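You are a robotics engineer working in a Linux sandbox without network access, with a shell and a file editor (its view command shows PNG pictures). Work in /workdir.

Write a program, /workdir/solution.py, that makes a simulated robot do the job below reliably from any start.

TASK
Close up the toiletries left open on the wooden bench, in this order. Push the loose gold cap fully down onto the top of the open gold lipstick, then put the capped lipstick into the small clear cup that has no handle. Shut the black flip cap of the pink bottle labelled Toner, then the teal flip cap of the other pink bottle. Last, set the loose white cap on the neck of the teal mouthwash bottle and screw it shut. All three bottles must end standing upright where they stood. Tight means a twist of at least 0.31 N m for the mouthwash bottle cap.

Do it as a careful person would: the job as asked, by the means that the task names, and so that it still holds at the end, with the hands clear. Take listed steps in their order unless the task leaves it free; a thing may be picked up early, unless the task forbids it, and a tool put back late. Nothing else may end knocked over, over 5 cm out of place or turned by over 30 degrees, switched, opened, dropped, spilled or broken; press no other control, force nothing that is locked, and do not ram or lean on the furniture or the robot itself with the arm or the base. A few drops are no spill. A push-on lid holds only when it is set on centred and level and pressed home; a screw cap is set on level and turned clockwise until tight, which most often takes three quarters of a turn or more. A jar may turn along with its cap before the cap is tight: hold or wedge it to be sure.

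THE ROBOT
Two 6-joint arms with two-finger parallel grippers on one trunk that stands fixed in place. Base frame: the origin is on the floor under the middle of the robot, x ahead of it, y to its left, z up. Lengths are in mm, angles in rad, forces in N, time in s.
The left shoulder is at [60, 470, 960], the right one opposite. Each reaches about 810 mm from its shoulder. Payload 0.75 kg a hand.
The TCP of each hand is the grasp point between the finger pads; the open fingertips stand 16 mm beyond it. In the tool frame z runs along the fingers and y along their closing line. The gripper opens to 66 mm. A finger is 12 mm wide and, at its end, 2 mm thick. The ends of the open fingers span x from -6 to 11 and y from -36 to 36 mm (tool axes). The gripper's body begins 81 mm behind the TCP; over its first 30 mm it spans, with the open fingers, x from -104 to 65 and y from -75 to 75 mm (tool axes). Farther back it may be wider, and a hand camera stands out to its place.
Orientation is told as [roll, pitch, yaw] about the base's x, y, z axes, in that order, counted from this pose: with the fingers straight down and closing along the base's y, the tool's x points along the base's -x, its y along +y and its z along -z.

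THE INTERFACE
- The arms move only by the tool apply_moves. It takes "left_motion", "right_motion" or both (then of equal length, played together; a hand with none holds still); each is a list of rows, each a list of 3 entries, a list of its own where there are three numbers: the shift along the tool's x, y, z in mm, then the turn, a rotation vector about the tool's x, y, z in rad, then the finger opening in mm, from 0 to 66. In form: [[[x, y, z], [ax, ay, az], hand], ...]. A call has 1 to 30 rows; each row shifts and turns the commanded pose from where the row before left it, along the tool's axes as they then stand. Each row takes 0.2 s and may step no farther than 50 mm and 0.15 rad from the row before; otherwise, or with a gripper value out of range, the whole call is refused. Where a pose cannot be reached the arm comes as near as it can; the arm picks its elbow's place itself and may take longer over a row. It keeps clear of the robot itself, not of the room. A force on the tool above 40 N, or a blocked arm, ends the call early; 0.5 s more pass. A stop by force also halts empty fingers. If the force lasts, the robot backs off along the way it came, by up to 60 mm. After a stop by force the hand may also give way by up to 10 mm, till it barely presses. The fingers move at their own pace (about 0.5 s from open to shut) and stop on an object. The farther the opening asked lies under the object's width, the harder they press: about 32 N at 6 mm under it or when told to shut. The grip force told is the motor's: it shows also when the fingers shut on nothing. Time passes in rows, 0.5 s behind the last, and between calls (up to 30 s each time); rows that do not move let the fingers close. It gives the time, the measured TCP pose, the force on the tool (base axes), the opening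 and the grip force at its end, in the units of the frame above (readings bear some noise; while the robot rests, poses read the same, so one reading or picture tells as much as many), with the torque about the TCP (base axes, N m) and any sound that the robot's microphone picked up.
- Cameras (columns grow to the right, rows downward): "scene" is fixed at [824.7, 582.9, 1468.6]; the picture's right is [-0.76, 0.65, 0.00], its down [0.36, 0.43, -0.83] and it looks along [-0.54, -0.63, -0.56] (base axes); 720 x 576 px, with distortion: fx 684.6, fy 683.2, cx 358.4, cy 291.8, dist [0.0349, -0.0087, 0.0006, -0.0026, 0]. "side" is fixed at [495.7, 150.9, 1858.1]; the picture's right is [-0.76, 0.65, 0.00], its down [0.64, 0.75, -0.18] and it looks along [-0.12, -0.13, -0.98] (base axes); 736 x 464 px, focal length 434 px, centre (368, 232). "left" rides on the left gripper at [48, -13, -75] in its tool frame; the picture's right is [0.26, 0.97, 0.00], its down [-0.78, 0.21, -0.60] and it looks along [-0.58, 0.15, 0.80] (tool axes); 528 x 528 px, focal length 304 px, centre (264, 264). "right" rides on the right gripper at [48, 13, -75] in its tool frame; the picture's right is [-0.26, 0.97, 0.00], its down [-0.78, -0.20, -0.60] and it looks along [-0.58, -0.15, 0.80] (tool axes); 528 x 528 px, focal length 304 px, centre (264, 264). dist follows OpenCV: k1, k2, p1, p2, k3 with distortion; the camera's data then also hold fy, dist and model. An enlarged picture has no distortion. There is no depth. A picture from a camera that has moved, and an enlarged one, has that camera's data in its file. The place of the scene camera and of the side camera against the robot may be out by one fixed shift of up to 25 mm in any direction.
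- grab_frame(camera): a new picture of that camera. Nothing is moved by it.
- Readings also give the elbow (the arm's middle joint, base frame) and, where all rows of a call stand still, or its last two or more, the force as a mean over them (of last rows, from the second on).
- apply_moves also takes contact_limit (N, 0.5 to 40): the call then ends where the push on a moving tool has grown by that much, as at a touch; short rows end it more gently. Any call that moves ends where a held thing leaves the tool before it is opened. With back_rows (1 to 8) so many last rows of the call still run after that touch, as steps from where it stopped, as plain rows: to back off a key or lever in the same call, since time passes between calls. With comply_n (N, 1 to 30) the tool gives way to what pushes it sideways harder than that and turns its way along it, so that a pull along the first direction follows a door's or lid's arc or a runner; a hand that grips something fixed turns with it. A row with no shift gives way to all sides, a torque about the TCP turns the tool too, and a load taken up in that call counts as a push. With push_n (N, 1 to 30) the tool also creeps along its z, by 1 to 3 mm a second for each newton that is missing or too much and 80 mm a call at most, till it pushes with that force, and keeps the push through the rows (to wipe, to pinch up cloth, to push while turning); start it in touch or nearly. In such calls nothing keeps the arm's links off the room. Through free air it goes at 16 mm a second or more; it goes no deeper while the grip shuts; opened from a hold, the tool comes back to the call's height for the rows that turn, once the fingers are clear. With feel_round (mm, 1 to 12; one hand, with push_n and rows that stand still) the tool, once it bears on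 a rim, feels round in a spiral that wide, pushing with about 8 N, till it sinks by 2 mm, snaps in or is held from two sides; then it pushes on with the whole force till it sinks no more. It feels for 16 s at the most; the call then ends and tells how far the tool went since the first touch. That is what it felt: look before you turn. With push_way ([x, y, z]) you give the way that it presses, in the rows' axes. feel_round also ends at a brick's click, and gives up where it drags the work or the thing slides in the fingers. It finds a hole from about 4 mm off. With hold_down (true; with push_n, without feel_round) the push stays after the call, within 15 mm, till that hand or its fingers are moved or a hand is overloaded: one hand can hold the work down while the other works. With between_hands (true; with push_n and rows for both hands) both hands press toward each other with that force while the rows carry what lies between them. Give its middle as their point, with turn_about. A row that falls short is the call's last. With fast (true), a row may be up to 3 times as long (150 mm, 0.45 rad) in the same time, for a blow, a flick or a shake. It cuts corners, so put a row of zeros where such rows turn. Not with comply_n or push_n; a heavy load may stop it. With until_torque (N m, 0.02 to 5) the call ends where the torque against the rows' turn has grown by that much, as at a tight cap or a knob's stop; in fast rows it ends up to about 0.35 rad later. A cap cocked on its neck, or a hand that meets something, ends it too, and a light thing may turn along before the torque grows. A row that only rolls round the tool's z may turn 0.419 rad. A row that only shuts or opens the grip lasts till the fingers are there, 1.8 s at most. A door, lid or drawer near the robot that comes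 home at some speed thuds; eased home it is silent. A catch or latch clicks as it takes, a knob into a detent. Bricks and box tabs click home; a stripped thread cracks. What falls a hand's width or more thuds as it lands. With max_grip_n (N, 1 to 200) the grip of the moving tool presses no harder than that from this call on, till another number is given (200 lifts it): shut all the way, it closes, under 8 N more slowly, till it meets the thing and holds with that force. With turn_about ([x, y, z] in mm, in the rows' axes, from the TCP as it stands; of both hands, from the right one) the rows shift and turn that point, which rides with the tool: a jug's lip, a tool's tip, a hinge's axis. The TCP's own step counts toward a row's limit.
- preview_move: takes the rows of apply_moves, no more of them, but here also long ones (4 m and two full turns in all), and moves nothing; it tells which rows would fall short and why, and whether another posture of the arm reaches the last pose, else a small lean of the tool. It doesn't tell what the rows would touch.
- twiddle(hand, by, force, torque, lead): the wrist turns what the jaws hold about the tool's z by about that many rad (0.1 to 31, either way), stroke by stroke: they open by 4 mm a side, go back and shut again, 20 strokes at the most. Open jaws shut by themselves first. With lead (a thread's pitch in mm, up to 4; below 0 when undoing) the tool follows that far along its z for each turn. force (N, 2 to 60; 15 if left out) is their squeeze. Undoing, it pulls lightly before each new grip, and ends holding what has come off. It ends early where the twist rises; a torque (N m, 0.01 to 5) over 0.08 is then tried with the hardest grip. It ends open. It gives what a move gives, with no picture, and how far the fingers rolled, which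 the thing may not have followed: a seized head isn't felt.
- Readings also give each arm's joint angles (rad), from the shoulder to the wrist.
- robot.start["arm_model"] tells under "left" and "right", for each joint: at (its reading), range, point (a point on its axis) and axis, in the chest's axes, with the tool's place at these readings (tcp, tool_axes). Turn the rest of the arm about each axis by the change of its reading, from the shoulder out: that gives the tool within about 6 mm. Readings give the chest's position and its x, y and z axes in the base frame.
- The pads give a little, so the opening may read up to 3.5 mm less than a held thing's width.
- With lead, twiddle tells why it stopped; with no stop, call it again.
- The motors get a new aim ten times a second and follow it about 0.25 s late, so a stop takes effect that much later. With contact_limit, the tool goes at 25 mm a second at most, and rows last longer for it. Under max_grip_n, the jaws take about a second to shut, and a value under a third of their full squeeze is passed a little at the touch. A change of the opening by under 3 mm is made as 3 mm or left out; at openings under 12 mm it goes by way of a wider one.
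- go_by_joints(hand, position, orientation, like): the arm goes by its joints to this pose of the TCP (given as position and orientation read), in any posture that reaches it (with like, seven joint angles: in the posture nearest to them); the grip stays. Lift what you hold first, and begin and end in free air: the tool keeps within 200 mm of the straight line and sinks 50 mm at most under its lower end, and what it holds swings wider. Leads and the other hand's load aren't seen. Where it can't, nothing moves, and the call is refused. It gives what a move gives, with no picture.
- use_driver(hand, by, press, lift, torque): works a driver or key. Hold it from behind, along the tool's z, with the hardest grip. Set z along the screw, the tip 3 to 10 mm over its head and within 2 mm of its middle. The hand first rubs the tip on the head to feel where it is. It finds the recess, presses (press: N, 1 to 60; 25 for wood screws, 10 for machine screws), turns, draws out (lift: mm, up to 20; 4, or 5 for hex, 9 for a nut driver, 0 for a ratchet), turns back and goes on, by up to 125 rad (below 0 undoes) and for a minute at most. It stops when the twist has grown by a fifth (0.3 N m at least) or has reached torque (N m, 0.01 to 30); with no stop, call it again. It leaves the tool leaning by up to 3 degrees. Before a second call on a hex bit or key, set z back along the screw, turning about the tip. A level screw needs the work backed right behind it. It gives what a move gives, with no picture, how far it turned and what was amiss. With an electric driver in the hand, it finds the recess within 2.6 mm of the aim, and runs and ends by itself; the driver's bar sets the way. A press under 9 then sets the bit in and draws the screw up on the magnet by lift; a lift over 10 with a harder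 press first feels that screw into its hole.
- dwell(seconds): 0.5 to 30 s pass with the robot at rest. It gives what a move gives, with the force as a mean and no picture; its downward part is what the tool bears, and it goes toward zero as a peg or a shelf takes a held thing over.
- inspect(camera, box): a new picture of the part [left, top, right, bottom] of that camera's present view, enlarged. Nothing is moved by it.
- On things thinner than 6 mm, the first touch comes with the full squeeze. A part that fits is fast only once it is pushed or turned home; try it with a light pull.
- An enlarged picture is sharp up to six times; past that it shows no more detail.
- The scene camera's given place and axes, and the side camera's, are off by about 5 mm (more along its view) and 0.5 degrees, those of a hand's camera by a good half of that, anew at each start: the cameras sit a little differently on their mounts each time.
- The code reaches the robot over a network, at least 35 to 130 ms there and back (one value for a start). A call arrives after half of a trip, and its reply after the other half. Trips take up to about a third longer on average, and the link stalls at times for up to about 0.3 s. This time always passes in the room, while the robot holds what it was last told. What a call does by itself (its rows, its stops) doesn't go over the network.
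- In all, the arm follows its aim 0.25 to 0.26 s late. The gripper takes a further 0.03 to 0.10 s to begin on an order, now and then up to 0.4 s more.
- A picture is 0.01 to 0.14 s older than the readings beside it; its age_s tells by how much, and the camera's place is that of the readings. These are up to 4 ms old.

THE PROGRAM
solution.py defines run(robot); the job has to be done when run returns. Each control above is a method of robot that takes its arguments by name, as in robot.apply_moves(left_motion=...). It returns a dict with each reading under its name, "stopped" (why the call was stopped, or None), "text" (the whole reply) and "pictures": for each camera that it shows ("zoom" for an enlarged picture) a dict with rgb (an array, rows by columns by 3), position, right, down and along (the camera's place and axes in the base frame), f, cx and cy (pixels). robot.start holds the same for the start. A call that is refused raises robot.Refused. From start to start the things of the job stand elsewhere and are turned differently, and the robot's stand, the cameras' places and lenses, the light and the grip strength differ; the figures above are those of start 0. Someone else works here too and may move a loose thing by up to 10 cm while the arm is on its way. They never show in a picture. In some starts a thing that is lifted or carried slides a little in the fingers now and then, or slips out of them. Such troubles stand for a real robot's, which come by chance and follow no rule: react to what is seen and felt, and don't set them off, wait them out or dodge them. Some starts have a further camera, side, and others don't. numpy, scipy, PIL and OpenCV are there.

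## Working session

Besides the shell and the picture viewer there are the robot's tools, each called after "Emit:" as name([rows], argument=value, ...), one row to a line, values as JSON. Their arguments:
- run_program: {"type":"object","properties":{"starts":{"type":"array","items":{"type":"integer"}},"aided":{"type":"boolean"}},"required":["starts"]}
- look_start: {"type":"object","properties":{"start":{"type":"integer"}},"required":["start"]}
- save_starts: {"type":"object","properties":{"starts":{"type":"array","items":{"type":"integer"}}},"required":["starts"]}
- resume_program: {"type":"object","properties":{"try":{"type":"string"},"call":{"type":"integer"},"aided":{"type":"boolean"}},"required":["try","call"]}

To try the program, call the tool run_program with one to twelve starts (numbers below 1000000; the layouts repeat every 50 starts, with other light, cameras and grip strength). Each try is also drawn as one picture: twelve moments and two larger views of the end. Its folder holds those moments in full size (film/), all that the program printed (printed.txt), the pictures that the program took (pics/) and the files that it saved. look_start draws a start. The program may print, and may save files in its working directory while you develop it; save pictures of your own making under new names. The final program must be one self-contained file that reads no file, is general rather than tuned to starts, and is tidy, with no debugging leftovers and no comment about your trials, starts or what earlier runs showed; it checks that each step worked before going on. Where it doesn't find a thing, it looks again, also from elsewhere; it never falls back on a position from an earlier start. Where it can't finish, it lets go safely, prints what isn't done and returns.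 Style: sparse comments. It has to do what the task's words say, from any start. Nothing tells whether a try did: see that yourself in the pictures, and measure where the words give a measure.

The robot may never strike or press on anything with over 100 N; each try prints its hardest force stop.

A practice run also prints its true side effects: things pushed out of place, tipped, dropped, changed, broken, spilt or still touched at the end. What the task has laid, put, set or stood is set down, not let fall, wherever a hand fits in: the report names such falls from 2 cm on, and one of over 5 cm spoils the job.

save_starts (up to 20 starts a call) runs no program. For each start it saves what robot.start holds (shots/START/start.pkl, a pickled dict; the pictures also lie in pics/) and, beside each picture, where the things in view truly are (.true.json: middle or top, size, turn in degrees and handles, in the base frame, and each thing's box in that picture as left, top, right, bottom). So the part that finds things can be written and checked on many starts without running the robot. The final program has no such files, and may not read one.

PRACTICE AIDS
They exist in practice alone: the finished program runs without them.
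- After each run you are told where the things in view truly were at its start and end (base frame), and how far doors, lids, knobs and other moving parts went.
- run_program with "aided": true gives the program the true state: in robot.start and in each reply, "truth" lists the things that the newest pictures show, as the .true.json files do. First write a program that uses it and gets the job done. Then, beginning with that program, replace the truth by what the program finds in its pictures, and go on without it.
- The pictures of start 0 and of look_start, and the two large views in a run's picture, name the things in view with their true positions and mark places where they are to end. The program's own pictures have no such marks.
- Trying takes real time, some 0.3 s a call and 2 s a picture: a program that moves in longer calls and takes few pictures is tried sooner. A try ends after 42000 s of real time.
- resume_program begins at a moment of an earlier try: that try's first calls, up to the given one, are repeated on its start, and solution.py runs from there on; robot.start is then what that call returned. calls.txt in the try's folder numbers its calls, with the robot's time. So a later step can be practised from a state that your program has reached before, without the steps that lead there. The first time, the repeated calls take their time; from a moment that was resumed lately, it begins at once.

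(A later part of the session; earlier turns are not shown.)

```bash
cd /workdir/dev; cat parts/c_arm.py
```

```text
# ---------------------------------------------------------------- moving

FAST, STEADY, SLOW = 38.0, 14.0, 5.0


class Arm:
    """One arm, moved in world coordinates with its joints' friction made up for. Paces are in mm a row."""
    SLACK = np.array([0.6, 0.6, 0.6, 1.0, 1.0, 5.0]) * 1e-3
    STIR = np.array([0, 7, 3, 0, 1, 0]) * 1e-3
    STIFFNESS = np.array([43, 265, 227, 10.6, 37, 10.4])

    def __init__(self, cell, side):
        self.cell, self.side, self.calibration = cell, side, cell.calibration
        self.shoulder = self.calibration.shoulder[side]
        self.grip, self.held = OPEN, None
        self.drag = np.zeros((2, 6))
        self.read(cell.robot.start)
        self.aim, self.anchored = self.q.copy(), False

    def read(self, reply):
        key = self.side + "_"
        self.joint_angles = list(reply[key + "joint angles"])
        near = np.array(self.joint_angles)[[0, 1, 3, 4, 5, 6]] * ([-1, 1, 1, -1, 1, -1] if self.side == "left" else 1)
        R = Rotation.from_euler("xyz", reply[key + "orientation"]).as_matrix() * [-1, 1, -1]
        q = inverse(reply[key + "position"] - self.shoulder, R, near)
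        self.q = near if q is None or abs(q - near).max() > 0.05 else q
        self.opening = reply[key + "opening"]
        self.moment = np.array(reply[key + "moment"])

    @property
    def pose(self):
        return self.calibration.body(self.side, self.q)[:2]

    def point(self, on_tool):
        p, R = self.pose
        return p + R @ on_tool

    def slopes(self, on_tool):
        """Where a point of the tool is, and how each joint moves it."""
        def place(q):
            p, R = self.calibration.body(self.side, q)[:2]
            return p + R @ on_tool

        return jacobian(place, self.q, np.full(6, 1e-4))

    def heading(self, point):
        return bearing(point - self.shoulder)

    def solve(self, point, R, on_tool=PINCH):
        """Joint readings that put a point of the tool there, or None where that is not comfortably in reach."""
        q = self.calibration.joints(self.side, point - R @ on_tool, R, np.zeros(6))
        return q if q is not None and (q > JOINT_LOW).all() and (q < JOINT_HIGH).all() else None

    def shape(self, q, opening=None):
        """The arm and what it holds, as points with radii."""
        p, R, elbow, wrist = self.calibration.body(self.side, q)
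        hand = [fingers(self.opening if opening is None else opening), PALM]
        if self.held:
            hand.append(self.held.at + self.held.shape.skin @ self.held.axes.T)
        hand = p + np.vstack(hand) @ R.T
        links = np.vstack([np.linspace(wrist, elbow, 9)[1:], np.linspace(elbow, self.shoulder, 5)[1:]])
        return np.vstack([hand, links]), np.r_[np.zeros(len(hand)), 50, 55, 55, 50, [42] * 8]

    def lag(self, q, way=0):
        """Reading less aim for joints that rise (1), fall (-1) or rest in the middle of their friction band (0)."""
        reach = norm(forward(q)[3][:2])
        rising, falling = np.array([[-2.2, 5, 0, -3, -1, -3], [1, 0.088 * reach, 12, 3.5, 3, 1.5]]) * 1e-3 + self.drag
        return (rising + falling) / 2 + way * (rising - falling) / 2

    def rows(self, aim, pace):
        """Rows that take the commanded pose on to these joint angles."""
        probe = [forward(q)[:2] for q in np.linspace(self.aim, aim, 5)]
        need = max(max(norm(b[0] - a[0]), 300 * norm(rotvec(a[1].T @ b[1]))) for a, b in zip(probe, probe[1:]))
        poses = [forward(q)[:2] for q in np.linspace(self.aim, aim, int(4 * need / pace) + 2)]
        self.aim = aim
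        return [[(R.T @ (p_next - p)).tolist(), rotvec(R.T @ R_next).tolist(), self.grip]
                for (p, R), (p_next, R_next) in zip(poses, poses[1:])]

    def still(self, count):
        return [[[0.0] * 3, [0.0] * 3, self.grip]] * count

    def send(self, rows):
        anchored, self.anchored = self.anchored, False
        for i in range(0, len(rows), 30):
            reply = self.cell.take(self.cell.robot.apply_moves(**{self.side + "_motion": rows[i:i + 30]}))
            if reply["stopped"]:
                self.aim = self.q.copy()
                raise Trouble(f"the {self.side} arm was stopped: {reply['stopped']}")
        self.anchored = anchored

    def follow(self, path, pace=FAST, free=True):
        """Pass through these joint readings, then rest in the middle of the friction bands."""
        rows, passed, way, idle = [], self.q, np.zeros(6), self.aim

        def aim(q, edge):
            return np.where(way == 0, idle, q - self.lag(q, way * edge))

        for q in path:
            moves = abs(q - passed) > self.SLACK
            turns = moves & (np.sign(q - passed) != way)
            way = np.where(moves, np.sign(q - passed), way)
            if turns.any():
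                rows += self.rows(aim(passed, 0.8), FAST)
            passed = np.where(moves, q, passed)
            # The controller ignores very small steps, so an idle shoulder is stirred within its friction band.
            rows += self.rows(aim(passed, 1) - self.STIR * (way[1] == 0), pace)
        self.send(rows + self.still(2) + self.rows(aim(passed, 0), FAST))
        if free:
            self.drag += 0.4 * np.clip(self.q - passed, -0.01, 0.01) * np.array([way > 0, way < 0])

    def relax(self):
        self.send(self.rows(self.q - self.lag(self.q), STEADY) + self.still(1))

    def anchor(self):
        """In free air, set the commanded pose to a known one where the arm is."""
        aim = self.q - self.lag(self.q)
        p, R = forward(aim)[:2]
        self.cell.take(self.cell.robot.go_by_joints(
            hand=self.side, position=(p + self.shoulder).tolist(), like=self.joint_angles,
            orientation=Rotation.from_matrix(R * [-1, 1, -1]).as_euler("xyz").tolist()))
        self.aim, self.anchored = aim, True

        self.grip = float(opening)
        self.send(self.still(2))

    def glide(self, target, R, on_tool=PINCH, pace=STEADY, free=True):
        """Take a point of the tool straight to the target."""
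        start, axes, q, path = self.point(on_tool), self.pose[1], self.q, []
        turn = rotvec(axes.T @ R)
        for t in np.linspace(0, 1, int(max(norm(target - start), 200 * norm(turn)) / 12) + 2)[1:]:
            between = axes @ rot(t * turn)
            q = self.calibration.joints(self.side, start + t * (target - start) - between @ on_tool, between, q)
            if q is None:
                raise Trouble(f"the {self.side} arm cannot reach there")
            path.append(q)
        self.follow(path, pace, free)

    def settle(self, target, R, on_tool=PINCH, tolerance=0.8, rise=1.5, tries=10):
        """Bring a point of the tool onto the target; the last bit is left to the waist and the wrist."""
        for _ in range(tries):
            at, J = self.slopes(on_tool)
            miss = target - at
            if abs(miss[2]) > rise or norm(miss) > rise + 1.5 or norm(rotvec(R.T @ self.pose[1])) > 1.2 * DEG:
                self.glide(target, R, on_tool, SLOW if norm(miss) < 30 else STEADY)
            elif norm(miss[:2]) > tolerance:
                step = np.zeros(6)
                step[[0, 4]] = np.linalg.lstsq(J[:2, [0, 4]], miss[:2], rcond=0.1)[0]
                self.follow([self.q + step])
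            else:
                return

    def dip(self, on_tool, depth):
        """Lower the hand by the shoulder alone."""
        J = self.slopes(on_tool)[1]
        self.follow([self.q - np.eye(6)[1] * depth / J[2, 1]], 3, free=False)

    def rise(self, height):
        """Go up, and toward the shoulder where the arm is too stretched for that."""
        at, R = self.point(PINCH), self.pose[1]
        for inward in np.linspace(0, 1.5 * height, 13):
            target = at + UP * height - flat(self.heading(at)) * inward
            if self.calibration.joints(self.side, target - R @ PINCH, R, self.q) is not None:
                return self.glide(target - flat(self.heading(at)) * min(inward, 3), R, free=False)

    def press(self, on_tool, spot, forces, sound):
        """Push straight down on the spot harder and harder; tells whether the sound was heard."""
        self.cell.heard.clear()
        bias = np.zeros(6)
        for force in forces:
            at, J = self.slopes(on_tool)
            if sound in " ".join(self.cell.heard) or norm((spot - at)[:2]) > 7 or at[2] < spot[2] - 5:
                break
            bias[[0, 4]] += 0.8 * np.linalg.lstsq(J[:2, [0, 4]], (spot - at)[:2], rcond=0.1)[0]
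            lead = -force * J[2] * 1e-3 / self.STIFFNESS
            aim = self.q + lead + bias - self.lag(self.q, np.clip(lead * 300, -1, 1))
            self.send(self.rows(aim, SLOW) + self.still(1))
        self.relax()
        return sound in " ".join(self.cell.heard)

    def route(self, goal, margin):
        """A path of joint readings to the goal that keeps clear of everything and mostly above it, or None."""
        ends = self.q, goal
        least = [min(margin, self.cell.clearance(self, q) - 1) for q in ends]
        safe = self.calibration.bench + TALLEST + 20 + (self.held.shape.height if self.held else 0)

        def along(corners, step):
            return [q for a, b in zip(corners, corners[1:]) for q in np.linspace(a, b, int(abs(b - a).max() / step) + 2)]

        def cost(corners):
            tips = np.array([forward(q)[0] for q in along(corners, 0.25)]) + self.shoulder
            low = np.clip(safe - (tips[1:, 2] + tips[:-1, 2]) / 2, 0, 60) / 60
            return (np.linalg.norm(np.diff(corners, axis=0) * [3, 3, 2, 1, 1, 0.5], axis=1).sum()
                    + low @ np.linalg.norm(np.diff(tips[:, :2], axis=0), axis=1) / 50)

        def free(corners):
            path = along(corners, 0.04)
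            for q in path[2::5] + path:
                need = min([margin] + [gap + 60 * abs(q - end).max() for gap, end in zip(least, ends)])
                if (q < JOINT_LOW - 0.2).any() or (q > JOINT_HIGH + 0.06).any() or self.cell.clearance(self, q) < need:
                    return False
            return True

        lifts = [np.array([0, -a, b, 0, -c, 0]) for a, b, c in grid([0.08, 0.18, 0.32, 0.5], [0, 0.15], [0, 0.25])]
        plans = [[]] + [[end + lift] for lift in lifts for end in (*ends, (self.q + goal) / 2)]
        plans += [[self.q + a, goal + b] for a in lifts[::2] for b in lifts[::2]]
        plans += [[self.q + a, np.r_[(self.q + a)[:3], (goal + a)[3:]], goal + a] for a in lifts]
        plans += [[self.q + a, np.r_[(goal + a)[:3], (self.q + a)[3:]], goal + a] for a in lifts]
        return next((plan[1:] for plan in sorted(([self.q] + plan + [goal] for plan in plans), key=cost) if free(plan)), None)

    def travel(self, target, R, on_tool=PINCH):
        goal = self.solve(target, R, on_tool)
        if goal is None:
            raise Trouble(f"the {self.side} arm cannot reach there")
        if not self.anchored:
            self.anchor()
        path = self.route(goal, 28) or self.route(goal, 14)
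        if path is None:
            raise Trouble(f"the {self.side} arm has no clear way")
        self.calibration.play[self.side] = np.zeros(9)
        last = ([self.q] + path)[-2]
        ease = goal + (last - goal) * min(0.5, 0.03 / max(abs(last - goal).max(), 1e-6))
        self.follow(path[:-1] + [ease, goal], 26 if self.held else FAST)

    def view(self, picture):
        p, R = told_pose(picture)
        R = R @ CAMERA_AXES[self.side].T
        q = inverse(p - R @ CAMERA_AT[self.side] - self.shoulder, R, self.q)
        if q is not None and abs(q - self.q).max() < 0.05:
            self.q = q
        view = View(picture, *self.calibration.camera_pose(self.side, self.q))
        p, R = self.pose
        for finger in np.split(fingers(self.opening), 2):
            view.hide(p + finger @ R.T)
        return view

    def look(self):
        """A picture from the hand, its pose checked against the wood grain."""
        picture = self.cell.robot.grab_frame(camera=self.side)["pictures"][self.side]
        self.view(picture)
        self.calibration.sight(self.side, self.q, picture)
        return self.view(picture)

    def zoom(self, view, points):
        """An enlarged picture of that part of the view which holds the points."""
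        uv = view.project(points)
        half = np.clip(np.ptp(uv, axis=0).max() * 0.6 + 6, 44, view.size.min() / 2)
        middle = np.clip((uv.min(0) + uv.max(0)) / 2, half, view.size - half)
        box = [int(v) for v in np.r_[middle - half, middle + half]]
        return self.view(self.cell.robot.inspect(camera=self.side, box=box)["pictures"]["zoom"])
```

```bash
cd /workdir/dev; cat parts/d_cell.py; cat build.sh go.sh last.sh rec.py ds.py
```

```text
# ---------------------------------------------------------------- the bench and what is on it

TALLEST = 190.0
# x, y (mirrored for the right hand), height, turn, lean, roll
SURVEY = np.array([(300, 300, 255, 0, 0, 0), (330, 130, 255, 0, 0.05, -0.6), (430, 250, 245, 1.3, 0.3, 1.2),
                   (310, 20, 255, 0, 0.35, 0.3), (470, 60, 260, 0, 0.55, -1.9), (480, 230, 255, 0, 0.2, -2.3),
                   (420, 330, 250, -1.0, 0.45, 0.2)])


class Thing:
    """Stands on the bench at its foot, or is held with its foot and axes (at, axes) in the tool's frame."""

    def __init__(self, shape):
        self.shape, self.foot, self.lid, self.at, self.axes = shape, None, None, None, None

    def above(self, height):
        if self.foot is None:
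            raise Trouble(f"the {self.shape.name} was not found")
        return self.foot + UP * height

    def posts(self):
        """Upright cylinders (x, y, radius, top) that enclose it."""
        outline = self.shape.outline
        posts = [[*self.foot[:2], max(a[0], b[0]), self.foot[2] + b[1]] for a, b in zip(outline, outline[1:])]
        if self.lid is not None:
            p, R = lid_pose(self.shape, self.foot, *self.lid)
            for x, y in ((-19, 0), (-12, 12), (-12, -12), (0, 15), (0, -15), (0, 0)):
                at = p + R @ [x, y, 3]
                posts.append([at[0], at[1], 6, at[2] + 3])
        return posts


class Cell:
    def __init__(self, robot):
        self.robot, self.calibration, self.heard = robot, Calibration(robot.start), []
        self.left, self.right = self.arms = [Arm(self, side) for side in SIDES]
        self.things = [Thing(shape) for shape in (LIPSTICK_CAP, LIPSTICK, CUP, TONER, CLEANSER, MOUTHWASH, SCREW_CAP)]
        self.views, self.surveys, self.blanket = [], 0, TALLEST

    def take(self, reply):
        for arm in self.arms:
            arm.read(reply)
        if reply.get("heard"):
            self.heard.append(str(reply["heard"]))
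        return reply

    def posts(self, skip=()):
        standing = [thing for thing in self.things if thing.foot is not None and thing not in skip]
        return np.array([post for thing in standing for post in thing.posts()] + [[0, 0, 0, 0]])

    def clearance(self, arm, q, opening=None, skip=(), other_q=None):
        """The least gap between an arm and everything else; the bench itself may be approached."""
        points, radii = arm.shape(q, opening)
        over = points[:, 2] - radii - self.calibration.bench
        gap = np.maximum(over + (-self.blanket if self.blanket else 20), 240 - points[:, 0] - radii).min()
        low = over < TALLEST + 50
        if low.any():
            posts = self.posts(skip)
            out, over = cdist(points[low, :2], posts[:, :2]) - posts[:, 2], points[low, 2:] - posts[:, 3]
            gaps = np.hypot(np.maximum(out, 0), np.maximum(over, 0)) + np.minimum(np.maximum(out, over), 0)
            gap = min(gap, (gaps.min(1) - radii[low]).min())
        other = self.arms[arm is self.left]
        other_q = other.q if other_q is None else other_q
        if norm(self.calibration.body(other.side, other_q)[0] - points[0]) < 450:
            theirs, their_radii = other.shape(other_q)
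            gap = min(gap, (cdist(points[::-3], theirs[::-3]) - radii[::-3, None] - their_radii[::-3]).min() - 5)
        return gap

    def merit(self, arm, points, R, on_tool=PINCH, opening=None, skip=(), other_q=None):
        """How good an attitude is for visiting these points: room counts, a stretched arm counts against it."""
        qs = [arm.solve(point, R, on_tool) for point in points]
        if any(q is None for q in qs):
            return -np.inf
        room = min(self.clearance(arm, q, opening, skip, other_q) for q in qs)
        return min(room, 18) - 25 * max(0, 0.85 - min(q[2] for q in qs)) if room > 4 else -np.inf

    def attitudes(self, arm, visits, on_tool=PINCH, leans=np.arange(0, 0.9, 0.06)):
        """One attitude for each visit (points, opening, things to disregard), all with the same lean."""
        best, chosen = -np.inf, None
        for lean in leans:
            if 18 - 15 * lean < best:
                break
            picks = []
            for points, opening, skip in visits:
                pick = -np.inf, None
                for turn in sorted(np.arange(-2.4, 2.41, 0.2), key=abs):
                    cost, R = (1 + 15 * lean) * abs(turn), attitude(arm.heading(points[0]) + turn, lean)
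                    if 18 - cost > pick[0]:
                        pick = max(pick, (self.merit(arm, points, R, on_tool, opening, skip) - cost, R), key=lambda p: p[0])
                picks.append(pick)
            merit = min(pick[0] for pick in picks) - 15 * lean
            if merit > best:
                best, chosen = merit, [pick[1] for pick in picks]
        if chosen is None:
            raise Trouble(f"the {arm.side} hand has no room to work")
        return chosen

    def park(self, arm):
        place = arm.shoulder * [1, 1, 0] + [250, 0, self.calibration.bench + 290]
        if norm(arm.point(PINCH) - place) > 30:
            arm.travel(place, attitude(0, 0.25))

    def survey(self):
        """Look over the bench with all cameras, calibrate on its grain and find the things."""
        calibration, shots = self.calibration, []
        self.blanket, self.surveys = TALLEST, self.surveys + 1
        for arm in self.arms:
            self.park(arm)
        scene = self.robot.grab_frame(camera="scene")["pictures"]["scene"]
        if calibration.map is None:
            h, w = scene["rgb"].shape[:2]
            boxes = [[i * w // 3, j * h // 3, (i + 1) * w // 3, (j + 1) * h // 3] for i in range(3) for j in range(3)]
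            calibration.map = BenchMap([self.robot.inspect(camera="scene", box=box)["pictures"]["zoom"] for box in boxes],
                                       calibration.bench)
        for arm in self.arms:
            s, pictures = np.sign(arm.shoulder[1]), []
            for x, y, z, turn, lean, roll in SURVEY + (self.surveys - 1) % 3 * np.array([-12, 25, 0, 0, 0.03, 0.15]):
                point = np.array([x, s * y, calibration.bench + z - 11 + (arm.held.shape.height if arm.held else 0)])
                R = attitude(arm.heading(point) + s * turn, lean, s * roll)
                if arm.solve(point, R) is not None:
                    arm.travel(point, R)
                    pictures.append(self.robot.grab_frame(camera=arm.side)["pictures"][arm.side])
                    shots.append((arm, arm.view(pictures[-1]), arm.q))
            if calibration.count(arm.side) == 0:
                calibration.mount[arm.side] = fit_mount(arm.side, pictures, arm.opening)
            self.park(arm)
        for arm, view, q in shots:
            calibration.sight(arm.side, q, view.picture)
        if min(calibration.count(side) for side in SIDES) < 4:
            raise Trouble("the hand cameras could not be matched to the bench")
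        for arm, view, q in shots:
            view.p, view.R = calibration.camera_pose(arm.side, q, play=np.zeros(9))
        self.views = [view for _, view, _ in shots] + [View(scene, *calibration.scene_pose())]
        for thing in self.things:
            if thing.at is None:
                thing.foot = search(thing.shape, self.views, np.array([480, 30, calibration.bench]), (220, 500))
                if thing.foot is not None and thing.shape in (TONER, CLEANSER):
                    thing.lid = find_lid(thing.shape, thing.foot, self.views)
        self.blanket = 0

    def locate(self, arm, thing):
        """Measure a standing thing from close by, and with it what the hand holds."""
        shape, view = thing.shape, arm.look()
        points = thing.above(0) + shape.skin[shape.skin[:, 2] > shape.height - 100]
        if arm.held:
            p, R = arm.pose
            load = p + (arm.held.at + arm.held.shape.skin @ arm.held.axes.T) @ R.T
            points = np.vstack([points, load])
            view.hide(load)
        close = arm.zoom(view, points)
        if arm.held:
            self.check_hold(arm, close)
        foot, fit = refine(shape, thing.foot, [close])
        if fit < 0.22 or colour_scores(shape, foot[None], [view])[0] < 0.1:
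            raise Trouble(f"the {shape.name} is not where it was")
        thing.foot = foot
        return view

    def check_hold(self, arm, view):
        """Measure how the held thing sits in the fingers, and hide it from the view."""
        thing, (p, R) = arm.held, arm.pose
        bare = View(view.picture, view.p, view.R)
        shifts = grid(np.arange(-4, 4.1, 1), [0], np.arange(-6, 6.1, 1.5)) @ R.T
        poses = []
        for tilt in np.arange(-0.36, 0.37, 0.06):
            at, axes = p + R @ (PINCH + rot_y(tilt) @ (thing.at - PINCH)), R @ rot_y(tilt) @ thing.axes
            scores = edge_scores(thing.shape, at, axes, [bare], shifts, 0.8)[0] - 0.1 * abs(tilt)
            poses.append((scores.max(), at + shifts[scores.argmax()], axes))
        at, axes = fit_pose(thing.shape, *max(poses, key=lambda pose: pose[0])[1:], [bare], [2, 2, 2, 0.02, 0.05])
        if agreement(thing.shape, at, axes, [bare]) < 0.3:
            raise Trouble(f"the {thing.shape.name} does not sit well in the fingers")
        thing.at, thing.axes = (at - p) @ R, R.T @ axes
        view.hide(at + thing.shape.skin @ axes.T, margin=3)
#!/bin/bash
cat /workdir/dev/parts/[a-z]_*.py > /workdir/dev/sol.py
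#!/bin/bash
# go.sh module [tape call]
/workdir/dev/build.sh
cat > /workdir/solution.py <<F
import sys; sys.path.insert(0,'/workdir/dev')
from rec import auto
import $1
def run(robot):
    $1.main(auto(robot,'$2',${3:-0}))
F
#!/bin/bash
cd /workdir/runs; d=$(ls -d 0* 1* 2>/dev/null| tail -1); echo $d; sed 's/foot_top_z=//g; s/lipstick/l/g; s/mouthwash bottle/m/g; s/ bottle//g' $d/printed.txt | cut -c1-${1:-280}
"""dev harness: record replies, replay them, continue live"""
import pickle, cv2, numpy as np, os, traceback, time
class EndOfTape(BaseException): pass
def pack(r):
    r=dict(r)
    r['pictures']={k:dict(v,rgb=cv2.imencode('.png',v['rgb'])[1]) for k,v in r.get('pictures',{}).items()}
    return r
def unpack(r):
    r=dict(r)
    r['pictures']={k:dict(v,rgb=cv2.imdecode(v['rgb'],1)) for k,v in r.get('pictures',{}).items()}
    return r
def load(run):
    out=[]
    with open(f'/workdir/runs/{run}/tape.pkl','rb') as f:
        while True:
            try: out.append(pickle.load(f))
            except EOFError: return out
def key(r): return [r.get(k) for k in ('left_position','right_position','left_joint angles','right_joint angles')]
def auto(robot,tape=None,upto=None):
    """resumed: check the tape against the robot's state"""
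    if robot.start.get('time_s',0)==0: return Rec(robot)
    T=load(tape); last=[r for _,_,r in T[:upto+1] if 'left_position' in r][-1]
    if 'left_position' in robot.start:
        d=max(abs(np.array(a)-b).max() for a,b in zip(key(last),key(robot.start)))
        assert d<1.5,('tape does not match',d)
    return Rec(robot,tape,upto)
class Rec:
    def __init__(s,robot=None,tape=None,upto=None,strict=True):
        s.robot=robot; s.n=0; s.tape=load(tape) if tape else None; s.upto=(len(s.tape)-1 if upto is None else upto) if tape else 0
        s.start=unpack(s.tape[0][2]) if tape else robot.start; s.truth={}; s.strict=strict; s.t=0
        s.Refused=robot.Refused if robot else type('Refused',(Exception,),{})
        s.f=open('tape.pkl','wb') if robot else None
        s.note('start',{},s.start)
    def note(s,name,kw,r):
        for t in r.get('truth',[]) or []: s.truth[t['name']]=t
        s.t=r.get('time_s',s.t)
        if s.f: pickle.dump((name,kw,pack(r)),s.f); s.f.flush()
    def __getattr__(s,name):
        def call(**kw):
            s.n+=1
            if s.n<=s.upto:
                nm,_,r=s.tape[s.n]
                if nm!=name: print('tape mismatch at',s.n,nm,name); raise EndOfTape()
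                r=unpack(r)
            elif s.robot is None: raise EndOfTape()
            else: r=getattr(s.robot,name)(**kw)
            s.note(name,kw,r)
            if r.get('stopped'): print(f'   [{s.n}] stopped:',r['stopped'])
            return r
        return call
from sol import *
import pickle,glob
np.set_printoptions(precision=2,suppress=True,linewidth=200)
def runs(): return sorted(f.split('/')[-2] for f in glob.glob('/workdir/runs/*/data.pkl'))
def get(run):
    D=pickle.load(open(f'/workdir/runs/{run}/data.pkl','rb')); out=[]
    for d in D['views']:
        v=View(dict(d['pic'],rgb=cv2.imdecode(d['pic']['rgb'],1)),d['p'],d['R']); v.tag=d['tag']; v.truth=d['truth']; v.tool=d['tool']
        if d['tool'] is not None:
            p,R=d['tool']
            for half in np.split(p+fingers(d['opening'])@R.T,2):
                v.hide(half)
        out.append(v)
    return D['bench'],out
def mont(ims,n,H,labels=None,out='/tmp/m.png'):
    ims=[cv2.resize(im,(int(im.shape[1]*H/im.shape[0]),H),interpolation=cv2.INTER_AREA) for im in ims]
    for im,l in zip(ims,labels or []): cv2.putText(im,l,(3,13),0,0.42,(255,255,0),1)
    W=max(i.shape[1] for i in ims); ims=[np.pad(i,((0,0),(0,W-i.shape[1]),(0,0))) for i in ims]
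    while len(ims)%n: ims.append(ims[0]*0)
    cv2.imwrite(out,np.vstack([np.hstack(ims[i:i+n]) for i in range(0,len(ims),n)])[...,::-1])
SHAPES = [LIPSTICK_CAP, LIPSTICK, CUP, TONER, CLEANSER, MOUTHWASH, SCREW_CAP]
```

```bash
cd /workdir/dev; for f in exp3 exp4 exp5 exp6 exp7 exp8; do echo "### $f"; cat $f.py; done; cat tile.py; ls ../runs
```

```text
### exp3
from exp2 import *
def C(rb,n): return np.array(rb.truth[n]['centre'])
def st(rb,arm,tag,*names): print(f'[{rb.n}]',tag,'pinch',arm.point(PINCH),'lag',((arm.q-arm.aim)*1e3).round(),'F',arm.force.round(),'op',arm.opening,arm.cell.reply.get('heard',''),show(rb,*names))
def main(rb):
    cell=Cell(rb); cell.survey(); print()
    arm=cell.arms['left']; N=('lipstick cap','lipstick')
    st(rb,arm,'before'); t=rb.t; arm.anchor(); st(rb,arm,f'anchored {rb.t-t}')
    cell.posts=posts(rb.truth)
    cap=C(rb,N[0]); lip=C(rb,N[1]); R=attitude(arm.heading(cap),0)
    arm.set_grip(45)
    g=cap*[1,1,0]+UP*(850+32)
    arm.travel(g+70*UP-R@PINCH,R); arm.look(); st(rb,arm,'over',*N)
    arm.glide(g+25*UP-R@PINCH,R); print(arm.settle(g+25*UP,R)); arm.look(); st(rb,arm,'near',*N)
    arm.glide(g-R@PINCH,R,6); print(arm.settle(g,R)); arm.look(); st(rb,arm,'at',*N)
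    arm.set_grip(0); arm.look(); st(rb,arm,'shut',*N); print(cell.reply['left_grip_force'])
    arm.glide(g+80*UP-R@PINCH,R); arm.look(); st(rb,arm,'lifted',*N)
    p,Rn=arm.pose; print('cap in tool',Rn.T@(C(rb,N[0])-p),rb.truth[N[0]])
    R=attitude(arm.heading(lip),0); g=lip*[1,1,0]+UP*(850+68+32+12)
    cell.posts=posts(rb.truth,N)
    arm.travel(g+15*UP-R@PINCH,R); arm.glide(g-R@PINCH,R,6); print(arm.settle(g,R)); arm.look(); snap(rb,cell,lip+30*UP,'c0'); st(rb,arm,'above',*N)
    for i,d in enumerate((12,22,32,42,50,55)):
        arm.glide(g-d*UP-R@PINCH,R,3); arm.settle(g-d*UP,R,tries=1,rise=3); arm.look(); snap(rb,cell,lip+30*UP,f'c{i+1}'); st(rb,arm,f'down {d}',*N)
    a0=arm.aim.copy()
    for F in (4,8,12,16,20,25):
        arm.shift_aim(a0+arm.give(PINCH,-UP*F)); snap(rb,cell,lip+30*UP,f'f{F}'); st(rb,arm,f'F {F}',*N)
    arm.shift_aim(a0); st(rb,arm,'relaxed',*N)
    arm.glide(g-R@PINCH,R,6); arm.look(); snap(rb,cell,lip+30*UP,'g'); st(rb,arm,'up',*N)
### exp4
from exp3 import *
def pick(cell,arm,P,opening,leans,turns,rolls,on=PINCH,want=20,rise=(0,40,80)):
    best=None
    for lean,turn,roll in grid(leans,turns,rolls):
        R=attitude(arm.heading(P)+turn,lean,roll-turn*np.cos(lean)*0)
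        qs=[arm.solve(P+UP*h-R@on,R) for h in rise]
        if any(q is None for q in qs): continue
        g=min(cell.clearance(arm,q,opening,bench=False) for q in qs)
        sc=min(g,want)-20*abs(lean-leans[0])-1*abs(qs[0][5])-2*abs(qs[0][3])
        if best is None or sc>best[0]: best=sc,g,R,(lean,turn,roll)
    print('pick',best[1],np.array(best[3])); return best[2]
AX=np.array([0,0,11.])
def part1(rb):
    cell=Cell(rb); cell.survey(); print()
    arm=cell.arms['right']; N=('mouthwash bottle cap','mouthwash bottle')
    arm.anchor(); cell.arms['left'].anchor()
    cap=C(rb,N[0]); bot=C(rb,N[1]); cell.posts=posts(rb.truth,N[:1])
    g=cap*[1,1,0]+UP*(850+9)
    R=pick(cell,arm,g,45,[0,0.1,0.2,0.3],np.arange(-3,3.1,0.5)*0,np.arange(-2.6,2.7,0.2),AX)
    arm.set_grip(45)
    arm.travel(g+70*UP-R@AX,R); arm.look(); st(rb,arm,'over',*N)
    arm.glide(g+25*UP-R@AX,R); print(arm.settle(g+25*UP,R,AX)); arm.look(); st(rb,arm,'near',*N)
    arm.glide(g-R@AX,R,6); print(arm.settle(g,R,AX)); arm.look(); st(rb,arm,'at',*N)
    arm.set_grip(0); arm.look(); st(rb,arm,'shut',*N)
    arm.glide(g+80*UP-R@AX,R); arm.look(); st(rb,arm,'lifted',*N)
    p,Rn=arm.pose; print('cap in tool',Rn.T@(C(rb,N[0])-p))
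    R=attitude(arm.heading(bot),0,0); g=bot*[1,1,0]+UP*(850+168+9+8)
    arm.travel(g+35*UP-R@AX,R); arm.look(); arm.glide(g-R@AX,R,6); print(arm.settle(g,R,AX,0.5)); arm.look(); snap(rb,cell,bot+80*UP,'c0'); st(rb,arm,'above',*N)
    for i,d in enumerate((6,12,18)):
        arm.glide(g-d*UP-R@AX,R,3); arm.look(); snap(rb,cell,bot+80*UP,f'c{i+1}'); st(rb,arm,f'down {d}',*N)
    return cell,arm,N,bot
def main(rb):
    cell,arm,N,bot=part1(rb)
    print('MARK',rb.n)
    for i in range(8):
        q=arm.aim+[0,0,0,0,0,0.3]; arm.shift_aim(q,pace=20); snap(rb,cell,bot+80*UP,f't{i}'); st(rb,arm,f'turn {i} M {arm.moment}',*N)
### exp5
from exp4 import *
def part1(rb):
    cell=Cell(rb); cell.survey(); print()
    arm=cell.arms['right']; L=cell.arms['left']; N=('mouthwash bottle cap','mouthwash bottle')
    arm.anchor(); L.anchor()
    cap=C(rb,N[0]); bot=C(rb,N[1]); cell.posts=posts(rb.truth,N[:1])
    g=cap*[1,1,0]+UP*(850+10)
    R=pick(cell,arm,g,45,[0,0.1,0.2,0.3],[0],np.arange(-2.6,2.7,0.2),PINCH)
    arm.set_grip(45)
    arm.travel(g+70*UP-R@PINCH,R); arm.look()
    arm.glide(g-R@PINCH,R,6); print(arm.settle(g,R)); arm.look(); st(rb,arm,'at',*N)
    arm.set_grip(0); p,Rn=arm.pose; up=Rn.T@UP; on=Rn.T@(C(rb,N[0])-p); print('cap in tool',on)
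    arm.glide(g+80*UP-R@PINCH,R); arm.look(); st(rb,arm,'lifted',*N)
    R=rot_z(arm.heading(bot)-arm.heading(cap))@Rn; g=bot*[1,1,0]+UP*(850+168+8+6)
    arm.travel(g+35*UP-R@on,R); arm.look(); arm.glide(g-R@on,R,6); print(arm.settle(g,R,on,0.5)); arm.look(); snap(rb,cell,bot+80*UP,'c0'); st(rb,arm,'above',*N)
    for i,d in enumerate((6,10,14,18)):
        arm.glide(g-d*UP-R@on,R,3); arm.look(); snap(rb,cell,bot+80*UP,f'c{i+1}'); st(rb,arm,f'down {d}',*N)
    print('MARK',rb.n)
    arm.set_grip(45); st(rb,arm,'open',*N); p,Rn=arm.pose; arm.glide(p+40*UP,Rn); arm.look(); snap(rb,cell,bot+80*UP,'c5'); st(rb,arm,'up',*N)
    bot=C(rb,N[1]); cell.posts=posts(rb.truth,N); h=bot*[1,1,0]+UP*(850+90); on=np.array([3,0,6.])
    best=None
    for lean,turn in grid([1.4,1.25,1.1],np.arange(-0.8,0.81,0.1)):
        R=attitude(L.heading(h)+turn,lean); qs=[L.solve(h-R[:,2]*b-R@on,R) for b in (0,30,60)]
        if any(q is None for q in qs): continue
        gp=min(cell.clearance(L,q,66,bench=False) for q in qs); sc=min(gp,20)-5*abs(turn)+5*lean
        if best is None or sc>best[0]: best=sc,gp,R,(lean,turn)
    print(best[1],best[3]); R=best[2]; cell.posts=posts(rb.truth)
    L.travel(h-R[:,2]*60-R@on,R); L.look(); print(L.settle(h-R[:,2]*60,R,on)); L.look(); L.glide(h-R[:,2]*25-R@on,R,6); print(L.settle(h-R[:,2]*25,R,on)); L.look()
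    L.glide(h-R@on,R,6); print(L.settle(h,R,on)); L.look(); st(rb,L,'around',*N); L.set_grip(0); L.look(); st(rb,L,'held',*N); snap(rb,cell,bot,'c6',100)
    cap=C(rb,N[0]); R=attitude(arm.heading(cap),0,0); g=cap+UP*1
    arm.glide(g+35*UP-R@AX,R); arm.look(); arm.glide(g-R@AX,R,6); print(arm.settle(g,R,AX,0.5)); arm.look(); st(rb,arm,'around cap',*N)
    print('MARK',rb.n)
    return cell,arm,L,N,bot
def main(rb):
    cell,arm,L,N,bot=part1(rb)
    for i in range(4):
        r=cell.take(rb.twiddle(hand='right',by=3.0,force=20,torque=0.4,lead=3)); print(r['text'][:400]); snap(rb,cell,bot+80*UP,f't{i}'); st(rb,arm,f'turn {i} M {arm.moment}',*N)
    print([k for k in r if 'left' not in k],rb.truth[N[0]])
### exp6
from exp4 import *
def part1(rb):
    cell=Cell(rb); cell.survey(); print()
    arm=cell.arms['right']; L=cell.arms['left']; N=('mouthwash bottle cap','mouthwash bottle')
    arm.anchor(); L.anchor()
    cap=C(rb,N[0]); bot=C(rb,N[1]); cell.posts=posts(rb.truth,N[:1])
    g=cap*[1,1,0]+UP*(850+10)
    R=pick(cell,arm,g,45,[0,0.1,0.2,0.3],[0],np.arange(-2.6,2.7,0.2),PINCH)
    arm.set_grip(45)
    arm.travel(g+70*UP-R@PINCH,R); arm.look()
    arm.glide(g-R@PINCH,R,6); print(arm.settle(g,R)); arm.look(); st(rb,arm,'at',*N)
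    arm.set_grip(0); p,Rn=arm.pose; up=Rn.T@UP; on=Rn.T@(C(rb,N[0])-p); print('cap in tool',on)
    arm.glide(g+80*UP-R@PINCH,R); arm.look(); st(rb,arm,'lifted',*N)
    R=rot_z(arm.heading(bot)-arm.heading(cap))@Rn; g=bot*[1,1,0]+UP*(850+168+8+6)
    arm.travel(g+35*UP-R@on,R); arm.look(); arm.glide(g-R@on,R,6); print(arm.settle(g,R,on,0.5)); arm.look(); snap(rb,cell,bot+80*UP,'c0'); st(rb,arm,'above',*N)
    return cell,arm,L,N,bot,R,g,on
def main(rb):
    cell,arm,L,N,bot,R,g,on=part1(rb)
    for dx,dy in [(0,0),(-1,-1),(-1,0),(0,-1),(-2,-1),(-1,-2),(-2,-2),(1,-1),(0,-2),(-2,0),(1,-2),(-1,-3)]:
        t=g+[dx,dy,-2]; arm.settle(t,R,on,0.3,rise=1); p,Rn=arm.pose; a=arm.point(on)-g
        arm.look()
        arm.glide(p-7*UP,Rn,3); print(rb.n,(dx,dy),a,'->',arm.point(on)-g,arm.force,show(rb,*N),cell.reply.get('heard',''))
        if (arm.point(on)-g)[2]<-6.5:
            p1,Rn=arm.pose; arm.glide(p1-5*UP,Rn,3); arm.look(); print('     deeper',arm.point(on)-g,arm.force,show(rb,*N),cell.reply.get('heard',''))
        p1,Rn=arm.pose; arm.glide(p1*[1,1,0]+p*UP+UP,Rn,3)
### exp7
from exp4 import *
def main(rb):
    cell=Cell(rb); cell.survey(); print()
    arm=cell.arms['right']; arm.anchor(); cell.posts=posts(rb.truth)
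    P=np.array([400,-170,1090.]); R=attitude(arm.heading(P),0.1); arm.travel(P,R)
    def ja(): return np.array(arm.joint_angles)[[0,1,3,4,5,6]]
    B=np.c_[flat(arm.heading(P)),flat(arm.heading(P)+np.pi/2),UP]
    def step(tag,d,kick,rest=1):
        j=ja(); new=arm.aim+np.array(d)*1e-3; arm.send(arm.rows([new+np.array(kick)*1e-3,new],38)+arm.still(rest)); arm.aim=new
        print(tag,d,'dq',((ja()-j)*1e3).round().astype(int),'lag',((ja()-arm.aim)*1e3).round().astype(int),((arm.point(PINCH*0)-P)@B).round(1))
    arm.shift_aim(arm.aim-[0,0.012,0,0,0,0])
    for tag,k in (('q5',[0,0,0,0,0,25]),('sh',[0,-12,0,0,0,0])):
        for i in range(5): step(tag,[0]*6,k)
        for s in (1,-1):
            for i in range(7): step(tag,[0,0,0,0,2*s,0],k)
        for s in (1,-1):
            for i in range(5): step(tag,[0,0,0,2*s,0,0],k)
        for i in range(8): step(tag,[0,0,3,0,-3,0],k)
### exp8
from exp4 import *
from an3 import series
def jump(rb,run):
    cell=Cell(rb); cell.survey(); print()
    while rb.n<rb.upto:
        nm,kw,_=rb.tape[rb.n+1]; r=getattr(rb,nm)(**kw)
        if 'left_position' in r: cell.take(r)
        for s in SIDES:
            if s+'_motion' in kw: cell.arms[s].grip=kw[s+'_motion'][-1][2]
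    for s in SIDES:
        S=[x for x in series(run,s) if x[0]<=rb.upto]
        if S: cell.arms[s].aim=S[-1][2]
    return cell
def main(rb):
    cell=jump(rb,'012_start0'); arm=cell.arms['right']; L=cell.arms['left']; N=('mouthwash bottle cap','mouthwash bottle')
    st(rb,arm,'resumed',*N); bot=C(rb,N[1])
    arm.shift_aim(arm.q-np.array([0,20,4,0,4,0])*1e-3); st(rb,arm,'unloaded',*N)
    arm.set_grip(45); st(rb,arm,'open',*N); p,Rn=arm.pose; arm.glide(p+40*UP,Rn); arm.look(); snap(rb,cell,bot+80*UP,'c5'); st(rb,arm,'up',*N)
    bot=C(rb,N[1]); h=bot*[1,1,0]+UP*(850+90); on=np.array([3,0,6.])
    R=attitude(L.heading(h),1.4); cell.posts=posts(rb.truth)
    L.travel(h-R[:,2]*60-R@on,R); L.glide(h-R[:,2]*25-R@on,R,6); print(L.settle(h-R[:,2]*25,R,on)); L.look()
    L.glide(h-R@on,R,6); print(L.settle(h,R,on)); st(rb,L,'around',*N); L.set_grip(0); L.look(); st(rb,L,'held',*N)
    cap=C(rb,N[0]); R=attitude(arm.heading(cap),0,0); g=cap+UP*1
    arm.glide(g+35*UP-R@AX,R); arm.look(); arm.glide(g-R@AX,R,6); print(arm.settle(g,R,AX,0.5)); arm.look(); st(rb,arm,'around cap',*N)
    print('MARK',rb.n)
    for i in range(4):
        r=cell.take(rb.twiddle(hand='right',by=3.0,force=20,torque=0.4,lead=3)); print(r['text'][:300],'...',r['text'][-500:]); arm.look(); snap(rb,cell,bot+80*UP,f't{i}'); st(rb,arm,f'turn {i} M {arm.moment}',*N)
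    print([k for k in r if 'left' not in k],rb.truth[N[0]])
import sys,cv2,numpy as np,os
# usage: tile.py ncols height files...
n=int(sys.argv[1]); H=int(sys.argv[2]); ims=[]
for f in sys.argv[3:]:
    im=cv2.imread(f); im=cv2.resize(im,(int(im.shape[1]*H/im.shape[0]),H),interpolation=cv2.INTER_AREA)
    cv2.putText(im,os.path.basename(f)[:-4],(4,16),0,0.55,(0,255,255),1); ims.append(im)
W=max(i.shape[1] for i in ims)
ims=[np.pad(i,((0,0),(0,W-i.shape[1]),(0,0))) for i in ims]
while len(ims)%n: ims.append(ims[0]*0)
cv2.imwrite('/tmp/m.png',np.vstack([np.hstack(ims[i:i+n]) for i in range(0,len(ims),n)]))
003_start0
004_start0
004_start5
005_start5
006_start0
007_start0
008_start0
009_start0
010_start0
011_start0
012_start0
013_start0
014_start0
015_start0
016_start0
017_start0
018_start1
018_start3
019_start1
020_start2
020_start4
020_start7
```

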